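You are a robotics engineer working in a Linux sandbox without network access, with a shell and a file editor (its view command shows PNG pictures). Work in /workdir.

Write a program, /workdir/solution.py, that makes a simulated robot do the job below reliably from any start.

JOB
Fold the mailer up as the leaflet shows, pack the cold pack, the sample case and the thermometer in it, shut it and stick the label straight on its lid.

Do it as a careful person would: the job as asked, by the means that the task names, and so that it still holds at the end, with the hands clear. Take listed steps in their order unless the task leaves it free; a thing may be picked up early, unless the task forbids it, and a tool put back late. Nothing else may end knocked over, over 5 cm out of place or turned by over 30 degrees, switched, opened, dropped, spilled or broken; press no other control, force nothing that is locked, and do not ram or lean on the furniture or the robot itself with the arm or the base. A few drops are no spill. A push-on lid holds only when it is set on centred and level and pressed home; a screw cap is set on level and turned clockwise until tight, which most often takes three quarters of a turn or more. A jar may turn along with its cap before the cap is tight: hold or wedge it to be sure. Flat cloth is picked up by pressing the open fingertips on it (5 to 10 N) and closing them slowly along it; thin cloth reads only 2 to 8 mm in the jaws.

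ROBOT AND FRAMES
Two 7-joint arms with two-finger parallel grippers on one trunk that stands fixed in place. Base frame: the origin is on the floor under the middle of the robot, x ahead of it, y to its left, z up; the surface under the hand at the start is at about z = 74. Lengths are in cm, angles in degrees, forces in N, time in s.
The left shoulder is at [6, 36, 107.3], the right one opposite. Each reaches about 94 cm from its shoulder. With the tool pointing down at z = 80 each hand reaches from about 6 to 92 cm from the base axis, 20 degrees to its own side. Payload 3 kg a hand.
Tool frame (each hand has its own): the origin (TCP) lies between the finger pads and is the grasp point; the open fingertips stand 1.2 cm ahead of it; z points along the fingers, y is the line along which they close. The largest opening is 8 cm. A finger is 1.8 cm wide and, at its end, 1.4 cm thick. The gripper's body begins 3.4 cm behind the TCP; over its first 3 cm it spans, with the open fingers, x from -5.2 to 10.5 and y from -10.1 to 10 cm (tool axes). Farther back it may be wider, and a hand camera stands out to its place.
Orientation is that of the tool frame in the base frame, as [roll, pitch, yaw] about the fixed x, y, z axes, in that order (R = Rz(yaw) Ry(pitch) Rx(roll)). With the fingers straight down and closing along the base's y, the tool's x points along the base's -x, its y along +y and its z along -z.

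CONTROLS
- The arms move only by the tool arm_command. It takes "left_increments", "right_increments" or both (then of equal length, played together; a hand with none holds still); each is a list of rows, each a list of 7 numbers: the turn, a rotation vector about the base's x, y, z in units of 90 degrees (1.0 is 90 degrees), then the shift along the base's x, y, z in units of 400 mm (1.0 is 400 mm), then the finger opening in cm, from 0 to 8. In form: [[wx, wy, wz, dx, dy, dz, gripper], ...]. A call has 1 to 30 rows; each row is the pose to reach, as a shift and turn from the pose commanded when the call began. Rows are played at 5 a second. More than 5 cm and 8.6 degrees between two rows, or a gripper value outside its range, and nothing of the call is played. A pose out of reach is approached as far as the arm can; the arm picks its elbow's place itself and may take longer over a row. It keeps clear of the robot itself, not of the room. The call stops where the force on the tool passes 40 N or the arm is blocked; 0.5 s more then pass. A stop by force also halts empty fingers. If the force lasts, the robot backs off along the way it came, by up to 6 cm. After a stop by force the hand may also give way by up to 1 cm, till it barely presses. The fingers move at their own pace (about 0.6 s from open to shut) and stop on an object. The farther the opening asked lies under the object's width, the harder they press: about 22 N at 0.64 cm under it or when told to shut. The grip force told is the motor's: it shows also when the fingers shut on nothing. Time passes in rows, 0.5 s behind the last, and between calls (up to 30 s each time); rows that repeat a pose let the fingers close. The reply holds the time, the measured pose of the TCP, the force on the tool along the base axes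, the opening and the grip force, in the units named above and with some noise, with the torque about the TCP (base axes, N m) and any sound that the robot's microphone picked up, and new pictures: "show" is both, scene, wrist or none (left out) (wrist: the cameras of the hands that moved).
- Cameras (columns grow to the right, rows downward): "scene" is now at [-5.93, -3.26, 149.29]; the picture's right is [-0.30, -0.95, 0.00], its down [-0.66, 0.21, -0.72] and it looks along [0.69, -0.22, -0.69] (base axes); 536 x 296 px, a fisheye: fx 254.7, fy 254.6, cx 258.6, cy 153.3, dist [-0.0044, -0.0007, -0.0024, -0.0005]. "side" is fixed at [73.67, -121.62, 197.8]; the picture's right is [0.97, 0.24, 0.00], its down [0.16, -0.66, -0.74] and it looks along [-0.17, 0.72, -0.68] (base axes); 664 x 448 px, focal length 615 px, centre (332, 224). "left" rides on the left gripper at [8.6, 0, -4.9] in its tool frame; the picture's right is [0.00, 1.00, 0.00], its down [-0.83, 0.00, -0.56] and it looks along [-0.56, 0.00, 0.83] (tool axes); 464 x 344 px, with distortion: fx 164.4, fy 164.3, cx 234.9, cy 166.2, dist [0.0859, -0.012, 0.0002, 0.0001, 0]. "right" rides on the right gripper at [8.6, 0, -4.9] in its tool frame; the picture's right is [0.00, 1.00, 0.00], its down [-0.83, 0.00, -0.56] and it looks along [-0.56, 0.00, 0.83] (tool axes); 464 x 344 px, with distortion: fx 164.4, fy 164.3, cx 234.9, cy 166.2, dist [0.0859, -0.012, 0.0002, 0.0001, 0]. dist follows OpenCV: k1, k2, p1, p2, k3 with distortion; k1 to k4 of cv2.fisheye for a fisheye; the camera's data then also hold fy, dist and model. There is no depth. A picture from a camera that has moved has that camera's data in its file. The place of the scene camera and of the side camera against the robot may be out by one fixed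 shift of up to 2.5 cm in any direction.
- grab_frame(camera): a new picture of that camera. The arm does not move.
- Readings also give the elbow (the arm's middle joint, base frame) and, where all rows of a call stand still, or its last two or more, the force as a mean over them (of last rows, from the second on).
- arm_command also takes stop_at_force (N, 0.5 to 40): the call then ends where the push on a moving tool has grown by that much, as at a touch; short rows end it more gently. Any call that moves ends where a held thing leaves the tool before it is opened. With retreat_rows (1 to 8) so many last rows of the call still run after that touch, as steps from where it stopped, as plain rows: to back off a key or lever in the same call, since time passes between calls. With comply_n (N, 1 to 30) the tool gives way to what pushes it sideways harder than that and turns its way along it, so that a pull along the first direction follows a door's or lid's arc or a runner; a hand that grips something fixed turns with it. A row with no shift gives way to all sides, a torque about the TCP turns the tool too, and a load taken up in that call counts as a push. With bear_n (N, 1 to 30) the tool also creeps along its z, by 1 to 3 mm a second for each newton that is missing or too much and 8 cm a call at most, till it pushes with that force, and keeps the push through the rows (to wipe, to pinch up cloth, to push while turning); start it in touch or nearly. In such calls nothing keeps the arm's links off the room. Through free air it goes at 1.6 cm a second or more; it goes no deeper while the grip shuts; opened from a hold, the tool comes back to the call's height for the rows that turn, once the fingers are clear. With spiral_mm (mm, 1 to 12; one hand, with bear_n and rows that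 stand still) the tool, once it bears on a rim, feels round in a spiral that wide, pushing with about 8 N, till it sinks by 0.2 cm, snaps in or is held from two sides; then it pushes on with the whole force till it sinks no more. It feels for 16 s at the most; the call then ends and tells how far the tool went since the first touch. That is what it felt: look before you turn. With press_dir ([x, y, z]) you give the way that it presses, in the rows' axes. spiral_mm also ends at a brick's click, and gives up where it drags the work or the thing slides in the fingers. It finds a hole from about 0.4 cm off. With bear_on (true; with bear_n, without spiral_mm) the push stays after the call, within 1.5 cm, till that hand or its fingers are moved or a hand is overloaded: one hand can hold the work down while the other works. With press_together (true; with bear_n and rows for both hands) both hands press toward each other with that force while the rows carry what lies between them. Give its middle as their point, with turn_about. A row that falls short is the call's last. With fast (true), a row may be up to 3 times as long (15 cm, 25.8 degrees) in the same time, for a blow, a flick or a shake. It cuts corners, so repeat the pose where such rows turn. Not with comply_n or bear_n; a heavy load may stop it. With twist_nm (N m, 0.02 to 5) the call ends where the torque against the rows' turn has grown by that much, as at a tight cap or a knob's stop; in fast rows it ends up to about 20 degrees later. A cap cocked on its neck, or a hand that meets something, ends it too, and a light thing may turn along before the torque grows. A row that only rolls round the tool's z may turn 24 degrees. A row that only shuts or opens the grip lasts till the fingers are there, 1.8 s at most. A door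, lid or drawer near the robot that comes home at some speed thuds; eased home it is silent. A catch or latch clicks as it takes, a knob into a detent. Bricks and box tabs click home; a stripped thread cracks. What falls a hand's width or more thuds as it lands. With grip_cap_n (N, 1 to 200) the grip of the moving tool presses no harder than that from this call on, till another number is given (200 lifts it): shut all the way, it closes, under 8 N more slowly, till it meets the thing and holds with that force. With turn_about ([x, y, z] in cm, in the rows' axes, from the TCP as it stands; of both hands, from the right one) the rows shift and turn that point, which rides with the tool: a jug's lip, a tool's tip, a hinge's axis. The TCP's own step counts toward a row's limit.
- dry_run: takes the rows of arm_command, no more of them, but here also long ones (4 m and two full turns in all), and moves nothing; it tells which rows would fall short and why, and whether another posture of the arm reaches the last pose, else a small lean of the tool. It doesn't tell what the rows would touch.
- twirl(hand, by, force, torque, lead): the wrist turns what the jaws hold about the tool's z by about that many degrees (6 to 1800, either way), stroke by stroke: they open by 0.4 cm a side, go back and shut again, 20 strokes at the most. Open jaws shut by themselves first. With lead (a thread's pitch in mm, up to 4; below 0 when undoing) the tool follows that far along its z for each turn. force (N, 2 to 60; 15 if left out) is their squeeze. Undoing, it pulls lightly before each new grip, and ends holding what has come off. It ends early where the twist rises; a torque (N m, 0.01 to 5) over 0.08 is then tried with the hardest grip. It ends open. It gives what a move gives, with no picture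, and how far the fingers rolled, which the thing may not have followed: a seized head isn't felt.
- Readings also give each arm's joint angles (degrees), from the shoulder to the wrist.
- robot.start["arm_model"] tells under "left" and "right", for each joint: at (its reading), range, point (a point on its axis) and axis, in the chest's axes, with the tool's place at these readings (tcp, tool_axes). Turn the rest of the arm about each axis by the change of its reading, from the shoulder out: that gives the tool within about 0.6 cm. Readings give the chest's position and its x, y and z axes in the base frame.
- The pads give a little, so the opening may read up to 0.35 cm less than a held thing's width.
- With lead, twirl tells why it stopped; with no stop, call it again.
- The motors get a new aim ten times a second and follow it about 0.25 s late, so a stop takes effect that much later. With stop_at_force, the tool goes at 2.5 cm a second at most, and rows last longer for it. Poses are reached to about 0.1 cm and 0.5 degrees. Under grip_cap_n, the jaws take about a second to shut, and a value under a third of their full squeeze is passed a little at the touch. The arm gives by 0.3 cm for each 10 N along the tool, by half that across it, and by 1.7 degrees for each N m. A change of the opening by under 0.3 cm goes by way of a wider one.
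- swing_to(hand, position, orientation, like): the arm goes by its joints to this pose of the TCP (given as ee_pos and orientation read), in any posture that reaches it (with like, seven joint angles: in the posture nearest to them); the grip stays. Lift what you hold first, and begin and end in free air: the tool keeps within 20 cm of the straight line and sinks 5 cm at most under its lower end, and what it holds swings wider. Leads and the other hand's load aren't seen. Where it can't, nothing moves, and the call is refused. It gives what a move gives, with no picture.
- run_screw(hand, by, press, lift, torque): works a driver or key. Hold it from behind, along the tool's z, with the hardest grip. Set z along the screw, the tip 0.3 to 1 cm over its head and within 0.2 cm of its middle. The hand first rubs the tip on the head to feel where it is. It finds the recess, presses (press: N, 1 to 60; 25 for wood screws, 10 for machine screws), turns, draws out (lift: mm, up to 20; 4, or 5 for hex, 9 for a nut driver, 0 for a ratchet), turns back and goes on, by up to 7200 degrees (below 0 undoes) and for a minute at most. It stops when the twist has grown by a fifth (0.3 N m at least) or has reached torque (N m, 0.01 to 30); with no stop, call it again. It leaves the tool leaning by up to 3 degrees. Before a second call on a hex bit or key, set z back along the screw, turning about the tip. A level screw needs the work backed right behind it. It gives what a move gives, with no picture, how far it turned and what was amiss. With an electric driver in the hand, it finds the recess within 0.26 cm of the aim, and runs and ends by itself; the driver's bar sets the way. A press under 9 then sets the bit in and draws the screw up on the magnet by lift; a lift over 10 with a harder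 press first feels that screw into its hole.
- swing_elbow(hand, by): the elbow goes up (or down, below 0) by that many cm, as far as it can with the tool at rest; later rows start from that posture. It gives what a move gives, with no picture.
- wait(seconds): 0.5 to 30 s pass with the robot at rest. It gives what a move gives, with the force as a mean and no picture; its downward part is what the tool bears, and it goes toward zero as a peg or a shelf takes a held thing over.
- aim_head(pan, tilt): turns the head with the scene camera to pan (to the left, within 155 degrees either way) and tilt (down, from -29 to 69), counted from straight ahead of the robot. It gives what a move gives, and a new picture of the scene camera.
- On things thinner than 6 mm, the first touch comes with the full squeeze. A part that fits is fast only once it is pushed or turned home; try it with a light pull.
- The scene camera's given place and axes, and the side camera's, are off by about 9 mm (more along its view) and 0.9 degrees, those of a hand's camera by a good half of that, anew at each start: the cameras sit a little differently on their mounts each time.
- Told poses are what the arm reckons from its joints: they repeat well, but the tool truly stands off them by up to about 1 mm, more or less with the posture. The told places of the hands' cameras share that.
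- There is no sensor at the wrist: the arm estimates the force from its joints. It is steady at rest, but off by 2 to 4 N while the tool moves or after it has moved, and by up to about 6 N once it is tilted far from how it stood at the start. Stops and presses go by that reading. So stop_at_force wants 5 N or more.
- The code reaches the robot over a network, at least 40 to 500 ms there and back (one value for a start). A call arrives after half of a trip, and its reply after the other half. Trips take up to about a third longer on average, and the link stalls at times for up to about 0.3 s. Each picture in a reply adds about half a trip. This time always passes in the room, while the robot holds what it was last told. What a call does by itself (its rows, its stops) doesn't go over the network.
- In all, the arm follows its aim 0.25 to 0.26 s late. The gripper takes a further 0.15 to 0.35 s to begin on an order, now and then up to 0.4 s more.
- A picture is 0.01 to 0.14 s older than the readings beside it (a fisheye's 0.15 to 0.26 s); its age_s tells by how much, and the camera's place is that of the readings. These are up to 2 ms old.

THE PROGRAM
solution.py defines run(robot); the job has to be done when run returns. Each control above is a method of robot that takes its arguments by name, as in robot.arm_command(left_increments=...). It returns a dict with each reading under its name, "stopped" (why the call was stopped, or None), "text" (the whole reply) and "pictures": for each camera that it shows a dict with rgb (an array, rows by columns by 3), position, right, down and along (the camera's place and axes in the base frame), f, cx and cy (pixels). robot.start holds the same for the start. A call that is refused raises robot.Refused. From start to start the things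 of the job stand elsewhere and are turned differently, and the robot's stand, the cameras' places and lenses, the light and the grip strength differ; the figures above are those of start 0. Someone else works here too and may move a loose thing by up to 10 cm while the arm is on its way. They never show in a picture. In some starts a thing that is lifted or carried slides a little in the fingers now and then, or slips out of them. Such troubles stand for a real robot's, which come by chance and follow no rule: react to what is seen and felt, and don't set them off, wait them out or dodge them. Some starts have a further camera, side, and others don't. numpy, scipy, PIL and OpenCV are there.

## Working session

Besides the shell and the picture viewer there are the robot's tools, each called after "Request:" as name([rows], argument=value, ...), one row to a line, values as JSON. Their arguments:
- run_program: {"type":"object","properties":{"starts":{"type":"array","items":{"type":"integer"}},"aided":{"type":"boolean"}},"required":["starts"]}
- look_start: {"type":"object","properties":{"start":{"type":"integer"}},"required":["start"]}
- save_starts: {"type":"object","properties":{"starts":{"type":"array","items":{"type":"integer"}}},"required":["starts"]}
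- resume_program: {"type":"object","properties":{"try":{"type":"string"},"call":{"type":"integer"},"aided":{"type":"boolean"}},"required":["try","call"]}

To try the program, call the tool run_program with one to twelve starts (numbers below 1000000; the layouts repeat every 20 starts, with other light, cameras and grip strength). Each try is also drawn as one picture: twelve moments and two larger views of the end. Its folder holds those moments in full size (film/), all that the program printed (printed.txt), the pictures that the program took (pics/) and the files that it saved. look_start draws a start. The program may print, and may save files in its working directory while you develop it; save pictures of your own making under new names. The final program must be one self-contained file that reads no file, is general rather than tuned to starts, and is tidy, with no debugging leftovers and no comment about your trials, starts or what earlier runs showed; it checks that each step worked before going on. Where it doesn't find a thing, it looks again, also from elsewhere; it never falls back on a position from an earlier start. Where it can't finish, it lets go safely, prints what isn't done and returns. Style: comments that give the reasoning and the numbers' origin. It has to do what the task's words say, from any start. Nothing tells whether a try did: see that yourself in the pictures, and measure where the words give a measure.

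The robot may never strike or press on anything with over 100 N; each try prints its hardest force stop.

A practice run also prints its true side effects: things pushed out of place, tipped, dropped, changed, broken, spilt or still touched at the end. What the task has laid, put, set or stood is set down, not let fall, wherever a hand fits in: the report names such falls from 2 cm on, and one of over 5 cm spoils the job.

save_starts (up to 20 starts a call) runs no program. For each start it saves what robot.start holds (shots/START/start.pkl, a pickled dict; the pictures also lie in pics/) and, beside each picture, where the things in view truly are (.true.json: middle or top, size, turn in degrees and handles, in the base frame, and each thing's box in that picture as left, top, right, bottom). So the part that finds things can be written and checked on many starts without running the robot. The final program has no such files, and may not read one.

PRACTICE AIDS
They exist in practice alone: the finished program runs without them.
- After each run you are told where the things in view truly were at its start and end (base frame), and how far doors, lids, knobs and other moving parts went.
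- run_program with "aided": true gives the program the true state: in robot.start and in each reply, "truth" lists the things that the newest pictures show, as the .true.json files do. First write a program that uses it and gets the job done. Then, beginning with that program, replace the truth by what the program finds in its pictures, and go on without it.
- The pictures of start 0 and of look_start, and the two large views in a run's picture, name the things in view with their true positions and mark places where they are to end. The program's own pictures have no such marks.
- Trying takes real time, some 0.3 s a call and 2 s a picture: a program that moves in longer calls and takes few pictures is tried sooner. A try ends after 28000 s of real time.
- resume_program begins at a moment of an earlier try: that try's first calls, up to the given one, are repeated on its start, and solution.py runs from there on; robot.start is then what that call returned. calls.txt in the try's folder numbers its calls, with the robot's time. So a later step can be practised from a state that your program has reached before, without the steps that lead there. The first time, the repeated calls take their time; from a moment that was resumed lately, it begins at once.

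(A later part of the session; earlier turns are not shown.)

```bash
cd /workdir; cat src/p3_rig.py src/dbg.py; cat dev/mk.py
```

```text
# ---------------------------------------------------------------------------------------- arms

class Rig:
    """Moves the hands to absolute poses; the robot itself only takes steps from its last aim."""

    def __init__(self, robot):
        self.robot = robot
        self.reading = robot.start
        self.model = robot.start['arm_model']
        self.mount = {hand: np.zeros(6) for hand in HANDS}   # each camera's error, once measured
        self.cast = {hand: np.zeros(3) for hand in HANDS}    # the table top's tints in each camera
        self.aim = {hand: self.pose(hand) for hand in HANDS}
        self.clicks = 0

    def pose(self, hand):
        R = Rotation.from_euler('xyz', self.reading[hand + '_orientation'], degrees=True).as_matrix()
        return Pose(self.reading[hand + '_ee_pos'] + TIP * R[:, 2], R, self.opening(hand))

    def opening(self, hand):
        return self.reading[hand + '_opening']

    def force(self, hand):
        return np.array(self.reading[hand + '_contact_force'])

    def joints(self, hand):
        return np.array(self.reading[hand + '_joint angles'])

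    def forward(self, hand, joints):
        """The fingertips' place, the tool axes and a point on each joint, by the arm's model."""
        model = self.model[hand]
        R, shift, points = np.eye(3), np.array(self.reading['chest position']), []
        for point, axis, angle in zip(np.array(model['point']), model['axis'], joints - model['at']):
            points.append(R @ point + shift)
            R = R @ rot(axis, angle)
            shift = points[-1] - R @ point
        R, tcp = R @ np.transpose(model['tool_axes']), R @ model['tcp'] + shift
        return tcp + TIP * R[:, 2], R, np.array(points)

    def shape(self):
        """Blocks round both hands and forearms, which hide things from the cameras."""
        blocks = []
        for hand in HANDS:
            pose, joints = self.pose(hand), self.forward(hand, self.joints(hand))[2]
            blocks += [pose.tip + block @ pose.R.T for block in hand_shape(pose.grip)]
            line = [pose.tip - 18 * pose.R[:, 2], *joints[:2:-1]]
            ball = 7.5 * np.r_[np.eye(3), -np.eye(3)]
            blocks += [np.r_[a + ball, b + ball] for a, b in zip(line, line[1:])]
        return blocks

    def solve(self, hand, pose, seed):
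        """Joint angles for a pose, near the seed with the elbow up, and how far they miss it."""
        low, high = np.transpose(self.model[hand]['range'])
        seed = np.clip(seed, low + 1, high - 1)

        def miss(joints):
            tip, R, _ = self.forward(hand, joints)
            return np.r_[tip - pose.tip, 0.2 * turn_between(R, pose.R),
                         0.0003 * (joints - seed), 0.003 * joints[2]]
        found = least_squares(miss, seed, bounds=(low, high), max_nfev=60)
        return found.x, np.linalg.norm(found.fun[:6])

    def posture(self, hand, pose):
        """The easiest joint angles for a pose, and their strain: over 100 is hardly reachable."""
        low, high = np.transpose(self.model[hand]['range'])
        found = []
        for wrist in (-160, -45, 70):
            joints, miss = self.solve(hand, pose, [20, 10, 0, 115, 0, 55, wrist])
            cramp = np.maximum(0, 20 - np.minimum(joints - low, high - joints)).sum()
            found.append((joints, 200 * miss + 3 * cramp + abs(joints[2]) + 0.1 * abs(joints[4])))
        return min(found, key=lambda option: option[1])

    def sync(self, hand):
        self.aim[hand] = self.pose(hand)._replace(grip=self.aim[hand].grip)

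    def rows(self, ways, step, turn):
        """Cuts the hands' ways into rows of at most `step` cm and `turn` degrees, kept in time."""
        count = max(map(len, ways.values()))
        ways = {h: [self.aim[h]] + way + way[-1:] * (count - len(way)) for h, way in ways.items()}
        rows = []
        for i in range(count):
            legs = {h: (way[i], way[i + 1], turn_between(way[i].R, way[i + 1].R))
                    for h, way in ways.items()}
            parts = int(np.ceil(max(max(np.linalg.norm(b.tip - a.tip) / step,
                                        np.linalg.norm(w) / turn, 1) for a, b, w in legs.values())))
            for k in np.arange(1, parts + 1) / parts:
                rows.append({h: Pose(a.tip + k * (b.tip - a.tip),
                                     Rotation.from_rotvec(k * w, degrees=True).as_matrix() @ a.R, b.grip)
                             for h, (a, b, w) in legs.items()})
        return rows

    def play(self, rows, **options):
        """One call of the robot. Returns why it stopped, if it did."""
        for hand in rows[0]:
            start = self.aim[hand]
            options[hand + '_increments'] = [
                [*turn_between(start.R, p.R) / 90,
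                 *(p.tip - start.tip - TIP * (p.R - start.R)[:, 2]) / 40, float(np.clip(p.grip, 0, 8))]
                for p in (row[hand] for row in rows)]
        self.reading = self.robot.arm_command(**options)
        self.aim.update(rows[-1])
        self.clicks += self.reading['text'].count('click')
        if self.reading['stopped']:
            for hand in HANDS:   # a stop makes both arms aim where they stand
                self.sync(hand)
        return self.reading['stopped']

    def together(self, ways, step=4.0, turn=8.0, rest=0):
        """Moves hands through lists of poses, then lets them rest for some rows."""
        rows = self.rows(ways, step, turn)
        rows += rows[-1:] * rest
        aims, restarts = dict(self.aim), 0
        while rows:
            call = rows[:30]
            stopped = self.play(call)
            # Card that turns between the fingers reads as a lost load, and card that slips under
            # a resting hand as a knock. Go on from there, and give that hand its push back.
            harmless = stopped and ('left the tool' in stopped or
                                    any(f'({hand} hand)' in stopped for hand in HANDS if hand not in ways))
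            if harmless and restarts < 4:
                restarts += 1
                rows = [{**aims, **row} for row in rows[np.argmin([self.distance(row) for row in call]):]]
                continue
            if stopped:
                raise Failed('the arm stopped: ' + stopped)
            if 'out of reach' in self.reading['text']:
                short = self.distance(call[-1])
                for hand in ways:
                    if f'{hand} hand out of reach' in self.reading['text']:
                        self.sync(hand)
                if short > 1:
                    raise OutOfReach('a pose is out of reach')
            rows = rows[30:]

    def distance(self, row):
        """How far the hands are from a row; 5 degrees count as 1 cm."""
        return max(np.linalg.norm(p.tip - self.pose(h).tip)
                   + np.linalg.norm(turn_between(p.R, self.pose(h).R)) / 5 for h, p in row.items())

    def move(self, hand, *poses, **pace):
        self.together({hand: list(poses)}, **pace)

    def shift(self, hand, by, **pace):
        self.move(hand, self.aim[hand]._replace(tip=self.aim[hand].tip + by), **pace)

    def travel(self, hand, pose):
        """Goes through free air: straight, unless the elbow has strayed or the wrist flipped over."""
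        _, _, elbow, _, forearm, wrist, _ = self.joints(hand)
        twisted = abs(elbow) > 35 or abs(forearm) > 140 or wrist < -10
        with suppress(OutOfReach):
            if not twisted or min(self.aim[hand].tip[2], pose.tip[2]) < TABLE_Z + 11:   # a swing may dip 5 cm
                return self.move(hand, pose)
        self.swing(hand, pose)
        self.move(hand, pose)

    def rise(self, hand, height):
        for stop in (min(12, height), height):
            aim = self.aim[hand]
            if aim.tip[2] < TABLE_Z + stop - 0.1:
                self.travel(hand, aim._replace(tip=np.r_[aim.tip[:2], TABLE_Z + stop]))

    def draw_back(self, hand, by):
        self.shift(hand, -by * self.aim[hand].R[:, 2])

    def grip(self, hand, opening):
        self.move(hand, self.aim[hand]._replace(grip=opening), rest=3)
        return self.opening(hand)

    def touch(self, hand, depth, force=5):
        """Lowers the hand till it feels a force; returns the fingertips' height, or None."""
        down = self.aim[hand]._replace(tip=self.aim[hand].tip - depth * Z)
        rows = self.rows({hand: [down]}, 0.08, 8)   # a stop comes 0.25 s late: 1 mm at this pace
        for i in range(0, len(rows), 30):
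            if self.play(rows[i:i + 30], stop_at_force=force):
                return self.pose(hand).tip[2] - TABLE_Z
        return None

    def trim(self, hand, pose):
        """Moves to a pose and takes out the millimetre by which the arm may miss it."""
        self.move(hand, pose, step=0.15)
        for _ in range(2):
            error = pose.tip - self.pose(hand).tip
            if abs(error[2]) > 0.025 or np.linalg.norm(error) > 0.07:
                self.shift(hand, error, step=0.15)

    def press(self, hand, pose, force):
        """Sets the fingers down on card that lies about 0.4 cm under a pose, and pushes on it."""
        self.move(hand, pose._replace(tip=pose.tip + 6 * Z), pose)
        free = self.force(hand)
        if self.touch(hand, 1.5) is None:
            raise Failed('the fingers met nothing')
        for share in (0.5, 0.9, 1):   # arm and card give 0.45 cm for 10 N; any side push is let out
            self.shift(hand, 0.045 * (self.force(hand) - free - share * force * Z), step=0.15)

    def swing(self, hand, pose):
        """Goes through free air by the joints, which also puts the elbow back up."""
        joints = self.posture(hand, pose)[0]
        self.reading = self.robot.swing_to(
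            hand=hand, position=(pose.tip - TIP * pose.R[:, 2]).tolist(), like=joints.tolist(),
            orientation=Rotation.from_matrix(pose.R).as_euler('xyz', degrees=True).tolist())
        self.aim[hand] = pose._replace(grip=self.aim[hand].grip)
        if self.reading['stopped']:
            self.sync(hand)
            raise Failed('the arm stopped: ' + self.reading['stopped'])

    def home(self, hand):
        """Parks a hand on its own side, above the raised lid's height, with its elbow up."""
        aim, side = self.aim[hand], -SIGN[hand]
        self.travel(hand, aim._replace(tip=BASE.point([50, side * min(side * aim.tip[1] + 8, 31), 28])))
        self.swing(hand, BASE.pose([47, 31 * side, 28], axes(180), aim.grip))

    def look(self, hand):
        self.reading = {**self.reading, **self.robot.grab_frame(camera=hand)}
        return View(self.reading['pictures'][hand], hand, self)

    def look_at(self, hand, target, azimuth, pitch, distance):
        """Takes a picture of a point. The camera looks straight down at a pitch of 34 degrees."""
        R = axes(azimuth, azimuth + 180, pitch)
        camera = target - distance * R @ CAMERA_ALONG
        tip = camera - R @ (CAMERA_AT - TIP * Z)
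        # With the wrist under 38 cm from the shoulder, the elbow would swing back toward the wall.
        ahead, aside, _ = tip - 22 * R[:, 2] - self.model[hand]['point'][0]
        tip[0] += max(0, np.sqrt(max(0, 38 ** 2 - aside ** 2)) - ahead)
        pose = Pose(tip, R, 8)   # open fingers hide least
        if np.linalg.norm(turn_between(self.aim[hand].R, R)) > 75 or abs(self.joints(hand)[2]) > 15:
            self.swing(hand, pose)
        if self.distance({hand: pose}) > 1:
            self.travel(hand, pose)
        if self.opening(hand) < 7.5:
            self.grip(hand, 8)
        return self.look(hand)



# ---- development only ----
import pickle, traceback, builtins, time, base64
def log(*a):
    with open('log.txt','a') as f: f.write(' '.join(map(str,a))+'\n')
def print(*a): log('PRINT',*a)
def fm(a,n=1): return ','.join(f'{x:.{n}f}' for x in np.ravel(a))
TRUTH={}; NEW={}; COUNT=[0,0]; JOB=[]
def short(n): return ''.join(w[0] for w in n.split()).upper()
def tname(n):
    w=n.split()[-1]
    return 'mailer '+{'front':'front wall','back':'back wall','tuck':'tuck flap'}.get(n, n.replace('outer','outer wall').replace('inner','inner wall').replace('top','wall top').replace('wing','lid wing'))
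class Spy:
    def __init__(s,r):
        s.r=r; s.start=dict(r.start); s.Refused=r.Refused; s.note(r.start)
        s.start.setdefault('arm_model',AM)
    def note(s,r):
        if r.get('truth'):
            NEW.clear(); NEW.update({t['name']:t for t in r['truth']}); TRUTH.update(NEW)
    def __getattr__(s,n):
        def f(**k):
            COUNT[1]+=1
            r=getattr(s.r,n)(**k); s.note(r)
            if n!='grab_frame':
                extra=[l for l in r['text'].split('\n') if not l.startswith(('clock','left_','right_','chest','head pan','left joints allow','right joints allow','stops so far')) and 'as was asked' not in l]
                fr=[f for f in traceback.extract_stack() if f.name in vars(Packer) or f.name in vars(Labeller) or f.name in vars(Folder) or f.name in vars(Scene)]
                at=' '.join(f'{f.name}:{f.lineno}' for f in fr[-2:])
                if extra: log('   TEXT',COUNT[1],at,' | '.join(extra)[:170])
                if r['left_elbow'][1]>41.5: log('   ELBOW',COUNT[1],at,fm(r['left_elbow'],0))
                F=[np.linalg.norm(r[h+'_contact_force']) for h in HANDS]
                with open('trace.txt','a') as f: f.write(f"{COUNT[1]} {at} "+' '.join(f"{h[0]}:{fm(r[h+'_ee_pos'],2)} f{fm(r[h+'_contact_force'],0)} o{r[h+'_opening']} q{fm(np.array(r[h+'_joint angles'])[2:],0)}" for h in HANDS)+'\n')
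            return r
        return f
_init=Rig.__init__
Rig.__init__=lambda s,r:_init(s,Spy(r))
def state(j): return {**{k:(v.place().tolist()+[v.origin[2]] if isinstance(v,Frame) else v) for k,v in vars(j).items() if k not in('rig','items')},'items':{n:f.place() for n,f in j.items.items()},'mount':j.rig.mount,'cast':j.rig.cast,'aim':{h:tuple(p) for h,p in j.rig.aim.items()},'count':list(COUNT)}
_sinit=Folder.__init__
def sinit(s,rig):
    _sinit(s,rig); JOB.append(s)
    if RESUME:
        d=pickle.loads(base64.b64decode(RESUME)); COUNT[:]=d.pop('count')
        rig.mount,rig.cast=d.pop('mount'),d.pop('cast'); rig.aim={h:Pose(*p) for h,p in d.pop('aim').items()}
        s.items={n:Frame(*p) for n,p in d.pop('items').items()}; s.box=Frame(*d.pop('box')); s.label=Frame(*d.pop('label')); vars(s).update(d)
Folder.__init__=sinit
_look=Rig.look
def look(s,hand):
    NEW.clear(); v=_look(s,hand); COUNT[0]+=1
    r=dict(s.reading); r.update(truth=list(NEW.values()),mount=s.mount,cast=s.cast,hand=hand,state=state(JOB[0]),pictures={hand:r['pictures'][hand]})
    pickle.dump(r,open(f'k{COUNT[0]:03d}.pkl','wb'))
    return v
Rig.look=look
def err(F,n,period=360):
    if n not in NEW: return fm(F.place())
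    t=NEW[n]; return fm(F.place(),0)+' err '+fm([*(F.origin[:2]-t['centre'][:2]),wrap(F.yaw-t['yaw'],period)])
_fit=Scene.fit_box; SH=[0]
def fit(s,*a):
    r=_fit(s,*a); SH[0]=max(SH[0],r[1]); return r
Scene.fit_box=fit
_see=Scene.see_box; LAST={}
def see(s,view,*unsure):
    SH[0]=0; ok=_see(s,view,*unsure); out=[]
    for n,a in s.folds.items():
        t=NEW.get(tname(n),{}).get('now')
        if n in unsure or (t is not None and (abs(t-LAST.get(n,0))>4)): out.append(f'{short(n)}={a:.0f}'+('' if t is None else f'/{t:.0f}')); LAST[n]=t or 0
    log(f'  k{COUNT[0]}{view.hand[0]} {SH[0]:.2f}',err(s.box,'mailer'),*out); return ok
Scene.see_box=see
_fb=fit_block
def fit_block(view,m,*a):
    F,sh=_fb(view,m,*a); log(f'  k{COUNT[0]} {m} {sh:.2f}',err(F,'label' if m=='paper' else [n for n in ITEMS if ITEMS[n]==a[0]][0],180)); return F,sh
_ins=Labeller.inspect
def ins(s,h):
    r=_ins(s,h); log('  inspect',fm(r),NEW.get('label',{}).get('centre'),NEW.get('label',{}).get('yaw'),'hold',fm(s.hold)); return r
Labeller.inspect=ins
_fo=fit_outline
def fit_outline(v,m,*a):
    r=_fo(v,m,*a)
    if len(r[0])==4: log('  fit',fm(r[0]),round(r[1],2))
    return r
_steps=steps
def steps(job):
    def wrapped(i,name,step):
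        def f(*a):
            log(f'== {i} {name} call {COUNT[1]} t={job.rig.reading["clock"]:.0f}')
            if i: pickle.dump(state(job),open(f'state{i}_{COUNT[1]}.pkl','wb'))
            try: step(*a)
            except Exception as e:
                log('FAIL',repr(e)[:200],*[f'{f.name}:{f.lineno}' for f in traceback.extract_tb(e.__traceback__)[1:]])
                for c in ('side','scene','left','right'):
                    try: cv2.imwrite(f'fail{COUNT[1]}_{c}.png',job.rig.robot.grab_frame(camera=c)['pictures'][c]['rgb'][:,:,::-1])
                    except Exception: pass
                log('  truth',*[f"{short(n)[1:]}={t['now']:.0f}" for n,t in sorted(TRUTH.items()) if abs(t.get('now',0))>2],TRUTH.get('mailer',{}).get('centre'),TRUTH.get('mailer',{}).get('yaw'))
                raise
            if not i: log('  table',job.edge,job.leaflet,job.wall,job.leaflet_end,'label',fm(job.label.place()),'mount',fm(job.rig.mount['left']),fm(job.rig.mount['right']))
        return f
    return [(n,wrapped(i,n,s),*a) for i,(n,s,*a) in enumerate(_steps(job))][FIRST:LAST_STEP+1]
def peek(tag,cams=('side','scene'),pat=''):
    r=JOB[0].rig.robot; seen={}
    for c in cams:
        try: cv2.imwrite(f'peek{COUNT[1]}_{c}.png',r.grab_frame(camera=c)['pictures'][c]['rgb'][:,:,::-1]); seen.update(NEW)
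        except Exception: pass
    log('  peek',COUNT[1],tag,*[f"{short(n)[1:]}={t['now']:.1f}" for n,t in sorted(seen.items()) if abs(t.get('now',0))>2 and pat in n],seen.get('mailer',{}).get('centre'))
#!/usr/bin/env python3
"""mk.py [last_step] [state file]: dev build"""
import os,sys,glob,base64,re
last=int(sys.argv[1]) if len(sys.argv)>1 else 99; res=None; first=0
if len(sys.argv)>2:
    f=sorted(glob.glob(sys.argv[2]))[0]; res=base64.b64encode(open(f,'rb').read()).decode(); first,call=map(int,re.search(r'state(\d+)_(\d+)',f).groups()); print('resume',f,'call',call)
src=''.join(open(f).read() for f in sorted(glob.glob('/workdir/src/p[0-9]*.py'))+['/workdir/src/am.py','/workdir/src/dbg.py']+['/workdir/src/x.py']*bool(os.environ.get('X')))
open('/workdir/solution.py','w').write(src+f'TRIES={os.environ.get("T",1)}; FIRST={first}; LAST_STEP={last}; RESUME={res!r}\n')
compile(src,'s','exec')
```

```bash
cd /workdir; cat src/p4_scene.py src/p5_poses.py
```

```text
# ------------------------------------------------------------------------------- what is where

GRID = np.stack(np.meshgrid(np.arange(10., 95), np.arange(-60., 65), TABLE_Z, indexing='ij'), -1)[:, :, 0]
GRID_X, GRID_Y = GRID[..., 0], GRID[..., 1]
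WORK_PLACE = np.array([48, -3, -90])   # both arms reach the mailer well here, with its front to them

# What the card and the hands sweep in each step (mailer's frame), from their sizes and poses.
FLAPS = [rect(-23.5, 23.5, -6.4, 6.4), rect(-16, 16, -9, 17)]
FLAT = [rect(-23.5, 23.5, -6.4, 6.4), rect(-16, 16, -12.7, 23), rect(-9, 9, 23, 31)]
ROOM = {'front wall': [rect(-4, 4, -20.5, 0)],
        'back wall': FLAT + [rect(-23.5, 23.5, 0, 14)],
        'left flap': FLAPS + [rect(-43, 0, -8, 4)],
        'right ears': FLAPS + [rect(0, 29, -17, 0), rect(0, 32, 0, 20)],
        'left roll': FLAPS + [rect(-42, 27, -6, 6)],
        'right flap': [rect(0, 30, -13, 17), rect(0, 36, -9, 5)],
        'box': [rect(-47, 14, -8, 17)]}


def from_above(views, material, height=0):
    """A material's mean rating at each centimetre of a level plane."""
    total, count = 0, 0.1
    for view in views:
        pixels = view.project(GRID + height * Z)
        total = total + sample(view.rating[material] * view.clear, pixels)
        count = count + sample(view.clear, pixels)
    return total / count


def peak(image, width):
    """Where a grid's mean over a square of this width stands out most, and that mean."""
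    mean, surround = (cv2.blur(image.astype(np.float32), (k, k)).ravel() for k in (width, width + 10))
    best = np.argmax(mean - surround / 2)
    return GRID.reshape(-1, 3)[best] * [1, 1, 0], mean[best]


def distance_to(points, frame, rects):
    """How far each point lies outside some rectangles, seen from above; below 0 inside one."""
    local, rects = frame.local(points)[..., None, :2], np.array(rects)
    outside = np.maximum(rects[:, 0] - local, local - rects[:, 2])
    return (np.linalg.norm(np.maximum(outside, 0), axis=-1) + np.minimum(outside.max(-1), 0)).min(-1)


def footprint(name):
    return [block_shape(ITEMS[name])[0][:4, :2]]


def apart(a, b, period=360):
    """How much two frames differ; 5 degrees count as 1 cm."""
    return np.linalg.norm(a.origin - b.origin) + abs(wrap(a.yaw - b.yaw, period)) / 5


def facing(yaw):
    """The mailer's yaw, counted so that a half turn takes its front round by the left."""
    return wrap(yaw + 130) - 130


def fit_block(view, material, size, frame, reach):
    """The frame of a block that lies within reach of where it is expected, and how well it fits."""
    shape, z = block_shape(size), frame.origin[2]
    place = search(view, material, shape, around(frame.place(), reach, 2, range(-90, 90, 30)), z, 1)
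    place, share = fit_outline([view], material, lambda place: [view.pixels(shape, Frame(*place, z))],
                               place, np.array([1, 1, 10]), (5, 4, 3))
    return Frame(*place, z), share


class Scene:
    """What the pictures have shown of the table and the things on it."""

    def __init__(self, rig):
        self.rig = rig
        self.edge = self.leaflet = None   # x of the table's front edge and of the leaflet's foot
        self.wall = self.leaflet_end = None   # y of the room's wall and of the leaflet's left end
        self.box = self.label = None
        self.folds = {name: 0.0 for name in PANELS if name != 'floor'}
        self.items = {}                   # those that still lie on the table

    def calibrate(self, hand):
        """Finds the flat blank, and from four sights of it how the camera sits on its mount."""
        rig, s, blank = self.rig, SIGN[hand], mailer_shape({})
        overview = rig.look_at(hand, BASE.point([48, -10 * s, 0]), 180, 30, 48)
        tints = sample(overview.tints(), overview.project(GRID))[(abs(GRID_X - 52) < 13) & (abs(GRID_Y) < 40)]
        green = (abs(tints[:, 0] + 0.085) < 0.165) & (tints[:, 1] > -0.1)
        if not green.any():
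            raise Failed('the table top is not in sight')
        rig.cast[hand] = np.median(tints[green], 0)
        overview.set_cast(rig.cast[hand])
        place = search(overview, 'card', blank, around([45, 0, 0], 15, 5, range(0, 360, 20)))
        views = [overview] + [rig.look_at(hand, Frame(*place).point(6 * Y), 180 + s * turn, pitch, 35)
                              for turn, pitch in ((-40, 10), (90, 15), (160, 5))]
        rig.home(hand)

        def draw(values):
            for view in views:
                view.set_mount(values[3:])
            return [view.pixels(blank, Frame(*values[:3])) for view in views]
        spread = np.array([3, 3, 5, 0.5, 0.5, 0.5, 0.6, 0.6, 0.6])   # the mount's is in the task's text
        values, share = fit_outline(views, 'card', draw, np.r_[place, np.zeros(6)], spread, (12, 9, 6, 4, 3))
        if share < 0.8:
            raise Failed('the flat mailer is not clearly in sight')
        self.box, rig.mount[hand] = Frame(*values[:3]), values[3:]
        return views

    def survey(self):
        for hand in HANDS:
            self.rig.home(hand)
        views = self.calibrate('right') + self.calibrate('left')
        views.append(self.rig.look_at('left', BASE.point([46, 30, 0]), 180, 30, 42))
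        top = (from_above(views, 'table') > 0.5).astype(np.uint8)
        top = cv2.morphologyEx(top, cv2.MORPH_OPEN, np.ones((5, 5))) > 0
        self.edge = np.quantile(np.where(top, GRID_X, 99).min(0)[top.any(0)], 0.3) - 0.5
        self.wall = np.median(np.where(top, GRID_Y, -99).max(1)[top.any(1)]) + 0.5
        paper = (from_above(views, 'item') > 0.4) & (GRID_X > self.edge + 40)
        self.leaflet = np.quantile(np.where(paper, GRID_X, 99).min(0)[abs(GRID_Y[0]) < 13], 0.3) - 0.5
        past_foot = (abs(GRID_X - self.leaflet - 4) < 2) & (GRID_Y > 0)
        self.leaflet_end = np.where(top & past_foot, GRID_Y, self.wall).min()
        for name in ITEMS:
            self.find_item(name, views)
        self.find_label(views)
        for hand in HANDS:
            self.rig.home(hand)

    def table_top(self, margin):
        """The grid's part that is this far from the table's edge, the wall and the leaflet."""
        beside = (GRID_Y > self.leaflet_end + margin) & (GRID_X < self.leaflet + 12 - margin)
        return ((GRID_X > self.edge + margin) & (GRID_Y < self.wall - margin)
                & (beside | (GRID_X < self.leaflet - margin)))

    def find_item(self, name, views=()):
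        """Searches the table for an item, in given pictures and then in new ones from other places."""
        free = self.table_top(2) & (GRID_Y > self.box.origin[1] - 12)
        free &= distance_to(GRID, self.box, [FLOOR]) > 0
        for other, frame in self.items.items():
            if other != name:
                free &= distance_to(GRID, frame, footprint(other)) > 1
        for spot in [None] * bool(views) + [(46, 30), (38, 36), (60, 28), (46, 5)]:
            if spot:
                views = [self.rig.look_at('left', BASE.point([*spot, 0]), 180, 30, 38)]
            place, rating = peak(from_above(views, name, ITEMS[name][2]) * free, 3)
            view = max(views, key=lambda view: view.cover('item', block_shape((3, 3, 2)), Frame(*place)))
            frame, share = fit_block(view, 'item', ITEMS[name], Frame(*place), 2)
            if rating > 0.5 and share > 0.5:
                self.items[name] = frame
                return
        raise Failed(f'the {name} is not in sight')

    def see_item(self, name, view):
        frame, share = fit_block(view, 'item', ITEMS[name], self.items[name], 2)
        if share > 0.5:
            self.items[name] = frame
        else:
            self.find_item(name)

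    def find_label(self, views):
        """The label is the white patch over the dark feeder; its free end points away from that."""
        feeder = from_above(views, 'feeder') * (GRID_X > self.edge + 2) * (abs(GRID_Y + 32) < 20)
        place, _ = peak(feeder, 11)
        near = np.hypot(GRID_X - place[0], GRID_Y - place[1]) < 13
        place, _ = peak(from_above(views, 'paper', LABEL_Z - TABLE_Z) * near, 7)
        self.label = Frame(*place, LABEL_Z)
        view = self.see_label()
        turned = Frame(*self.label.place() + [0, 0, 180], LABEL_Z)
        self.label = max(self.label, turned, key=lambda frame: view.cover('feeder', [slab(FEEDER, 0)], frame))

    def see_label(self):
        for azimuth, pitch, distance in ((180, 30, 24), (225, 15, 28), (150, 10, 32)):
            view = self.rig.look_at('right', self.label.origin, azimuth, pitch, distance)
            frame, share = fit_block(view, 'paper', LABEL, self.label, 4)
            if share > 0.7:
                self.label = frame
                return view
        raise Failed('the label is not in sight on its feeder')

    def fit_box(self, view, place, unsure):
        """Fits the mailer's place and all its folds; the unsure ones may be far off."""
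        folds = dict(self.folds)
        for name in unsure:
            folds[name] += max(range(-120, 21, 10), key=lambda by: view.cover(
                'card', mailer_shape({**folds, name: folds[name] + by}), Frame(*place)) - 0.3 * abs(by)
                if folds[name] + by > -10 else -np.inf)

        def draw(values):
            return [view.pixels(mailer_shape(dict(zip(folds, values[3:]))), Frame(*values[:3]))]
        spread = np.array([1, 1, 3] + [10 if name in unsure else 3 for name in folds])
        return fit_outline([view], 'card', draw, [*place, *folds.values()], spread)

    def see_box(self, view, *unsure):
        fits = [self.fit_box(view, self.box.place(), unsure)]
        if fits[0][1] < 0.92:   # someone may have moved it, or creases may have sprung back
            moved = search(view, 'card', mailer_shape(self.folds), around(self.box.place(), 10, 5, (-25, 0, 25)))
            creased = [name for name in self.folds if name in unsure or self.folds[name] > 20]
            fits += [self.fit_box(view, *guess) for guess in
                     ((moved, unsure), (self.box.place(), 2 * creased), (moved, 2 * creased))]
        best = max(share for _, share in fits)
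        if best > 0.85:   # the earlier fits assume less, so they go first if they are about as good
            values = next(values for values, share in fits if share > best - 0.02)
            self.box, self.folds = Frame(*values[:3]), dict(zip(self.folds, values[3:]))
        return best > 0.85

    def crowding(self, place, rects):
        """By how much the rectangles would come nearer than 1.5 cm to what stands on the table."""
        frame = Frame(*place)
        corners = frame.point(slab(np.concatenate(rects), 0))
        rim = np.concatenate([np.linspace(a, b, 5) for a, b in zip(FEEDER, np.roll(FEEDER, 1, 0))])
        gaps = [distance_to(self.label.point(slab(rim, 0)), frame, rects).min(),
                self.leaflet - corners[:, 0].max(), self.wall - corners[:, 1].max(),
                frame.point(3 * Y)[0] - self.edge - 10]   # its weight stays well on the table
        return np.maximum(0, 1.5 - np.array(gaps)).sum()

    def roomy(self, place, rects, reach):
        return min(around(place, reach, 1, [0]),
                   key=lambda near: 20 * self.crowding(near, rects) + np.linalg.norm((near - place) * [2, 1, 0]))

    def way(self, start, step):
        """Places that lead the mailer to one with room for a step; none if it has room already."""
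        start = np.r_[start[:2], facing(start[2])]
        goal = self.roomy(WORK_PLACE, ROOM[step], 22)
        if self.crowding(start, ROOM[step]) < 0.5 and np.all(abs(start - goal) < [4, 5, 5]):
            return []
        places = [start]
        for left in range(int(np.max(abs(goal - start) / [3, 3, 8])) + 1, 1, -1):
            places.append(self.roomy(places[-1] + (goal - places[-1]) / left,
                                     FLAT if step == 'back wall' else FLAPS, 6 * (step != 'box')))
        return places[1:] + [goal]


# ------------------------------------------------------------------ where the hands meet the card
# Fingertips and card grip each other too well to slide, so each pose follows one spot of a panel
# round its crease. The hands' turns and leans keep their wide bodies off the lid and each other.

def front_pose(box, side, angle, grip=0, height=3.55):
    """Pinching the front wall near one end, where it leaves room for the other hand."""
    return box.pose([7 * SIGN[side], -HALF_DEPTH - height * cosd(angle), CARD / 2 + height * sind(angle)],
                    rot(X, 90 - angle) @ mirrored(side, 0, 0, 8), grip)


def side_pose(box, hand, grip=0, back=0):
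    """Pinching a locked side wall, ahead of where the lid's wing comes down."""
    R = axes(-90, -90, 10)
    return box.pose([9.97 * SIGN[hand], -3.6, 4.4] - back * R[:, 2], R, grip)


# (wall, is it upright): the opening, then rows of the ear's angle and the hand's axes there.
# Opened wide, one finger pushes while the hand's body stays away from the lid.
EAR_HANDS = {
    ('front', False): (0, [(0, -20, -27, 27), (40, -20, -17, 24), (90, -20, 0, 16), (130, -20, 0, 12)]),
    ('back', False): (8, [(0, -47, -33, 30), (40, -66, -32, 27), (90, -100, -22, 22), (130, -102, -50, 13),
                          (170, -102, -70, 15)]),
    ('front', True): (8, [(40, -70, -10, 14), (90, -75, 0, 12), (130, -85, 20, 10), (170, -85, 50, 12)]),
    ('back', True): (8, [(40, -56, -38, 24), (90, -68, -50, 26), (130, -80, -68, 25), (170, -102, -78, 24)])}


def ear_pose(box, hand, wall, slope, angle, gap=0, out=0, up=0):
    """A finger behind an ear, 4.6 cm from its crease, on a wall that stands at this slope."""
    s, end, upright = SIGN[hand], 1 if wall == 'back' else -1, slope > 80
    grip, table = EAR_HANDS[wall, upright]
    angles, *columns = zip(*table)
    R = mirrored(hand, *(np.interp(angle, angles, column) for column in columns))
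    height = 3.55
    if wall == 'back' and not upright:   # that wall leans far back, and gives way to the push
        slope -= np.interp(angle, [110, 170], [0, 9])
        height = np.interp(angle, [0, 40, 90], [4.7, 3.9, 3.5])
    inward = np.array([0, -end * sind(slope), cosd(slope)])
    normal, along = inward * cosd(angle) - s * X * sind(angle), s * X * cosd(angle) + inward * sind(angle)
    half = FINGER / 2 if grip else FINGER
    stand_off = (slab(rect(-HALF_WIDTH, HALF_WIDTH, -half, half), -1.7) @ R.T @ normal).max()
    crease = [(10 + out) * s, end * (HALF_DEPTH + height * cosd(slope)), CARD / 2 + up + height * sind(slope)]
    finger = crease + 4.6 * along - (stand_off + CARD / 2 + gap) * normal
    return box.pose(finger - s * (grip / 2 + FINGER - half) * R[:, 1], R, grip)


def both_ears_pose(box, hand, slope, up=0):
    """A fingertip on the cut corner of each of two ears that are folded in by 68 degrees."""
    inward, height = 4.75 * sind(68), 5.25
    return box.pose([SIGN[hand] * (10 + 4.75 * cosd(68)), height * cosd(slope) + inward * (1 - sind(slope)),
                     CARD / 2 + height * sind(slope) + inward * cosd(slope) + up],
                    mirrored(hand, -14, 0, 30), 1.2)


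def flap_point(outer, inner, along):
    """(u, z) on the outside of a side's inner wall, with its two walls at these slopes."""
    crease = [10.3, CARD / 2] + 6.33 * unit(outer) + 0.67 * unit((outer + inner) / 2)
    return crease + along * unit(inner) + CARD / 2 * unit(inner - 90)


def scoop_pose(box, hand, outer, inner, out=0, up=0, v=-4.5, overlap=1.7):
    """The end of a side flap lying on the pad of the lower finger of a leaning, open hand."""
    lean = 35
    u, z = flap_point(outer, inner, 6.3) - overlap * unit(max(inner, 90 - lean)) - 4 * unit(-lean)
    return box.pose([(u + out) * SIGN[hand], v, z + up], mirrored(hand, -90, 0, lean), 8)


def roll_pose(box, hand, outer, inner, lean, along, out=0, up=0):
    """One finger rolls the inner wall over; from half way on the other one backs the outer wall."""
    over = flap_point(outer, inner, along - FINGER)
    grip = 4 if inner < 160 else (10.45 - over[0]) / cosd(lean)
    if inner < 90 - lean:      # the flap's end lies on the finger's back
        pad = flap_point(outer, inner, 6.2) - (6.2 - along) * unit(90 - lean) + FINGER * unit(-lean)
    elif inner < 180 - lean:   # the tip's outer edge pushes
        pad = flap_point(outer, inner, along) + FINGER * unit(-lean)
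    else:                      # its inner edge pushes
        pad = over
    u, z = pad + grip / 2 * unit(-lean)
    return box.pose([(u + out) * SIGN[hand], 0, z + up], mirrored(hand, -90, 0, lean), grip)


# The slopes of the outer and inner wall, the hand's lean and the fingertip's place on the wall.
ROLL = [(45, 65, 30, 4.8), (55, 90, 35, 4.4), (75, 120, 35, 4.4), (88, 145, 35, 4.4), (90, 165, 35, 4.4),
        (90, 180, 35, 4.4), (90, 200, 28, 4.4), (90, 215, 12, 5), (90, 225, 4, 5.5), (90, 238, 0, 5.7)]


def lid_edge_pose(box, hand, u, v, grip):
    """A nearly level hand astride the side of the open lid; v counts from the lid's plane."""
    return box.hinged(HALF_DEPTH, -2).pose([u * SIGN[hand], HALF_DEPTH + v, 13.25],
                                           mirrored(hand, 180, 0, 76), grip)


def wing_pose(box, hand, angle, gap=0, out=0):
    """The front finger pushes a wing round; past 90 degrees the other one backs the lid."""
    lever = 4.5 if angle <= 90 else 3.1
    u, v = [9.37, 0] + lever * unit(-angle) + CARD / 2 * unit(90 - angle)
    pad = v + gap + FINGER * (angle <= 90) - np.interp(angle, [0, 15, 90], [0, 1.1, 0])
    grip = 4 if angle <= 90 else 0.5 - pad
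    return lid_edge_pose(box, hand, u + out, pad + grip / 2, grip)


def tuck_point(lid, tuck, along, off=0):
    """(v, z) on the tuck, with the lid open by one angle and the tuck folded by the other."""
    return [6.62, 6.45] + LID * unit(180 - lid) + along * unit(180 - lid + tuck) + off * unit(90 - lid + tuck)


def tuck_pinch_pose(box, lid, tuck, grip=0, along=1.7):
    return box.pose([5, *tuck_point(lid, tuck, along)], rot(X, 90 - lid + tuck) @ axes(0), grip)


def tuck_push_pose(box, lid, tuck, gap=0):
    """The back of the left hand's finger on the tuck: first on its edge, then on its face."""
    slope = lid - tuck
    forward, outward = np.interp(slope, [-80, -20], [14, 0]), np.interp(slope, [-45, -10], [20, 0])
    if slope > 0:
        v, z = tuck_point(lid, tuck, TUCK, CARD / 2) + [0.45, gap]
    else:
        v, z = tuck_point(lid, tuck, 4, CARD / 2 + gap) - FINGER * unit(forward)
    return box.pose([0, v, z + HALF_WIDTH * sind(outward)], rot(X, forward) @ axes(180, 180, outward))
```

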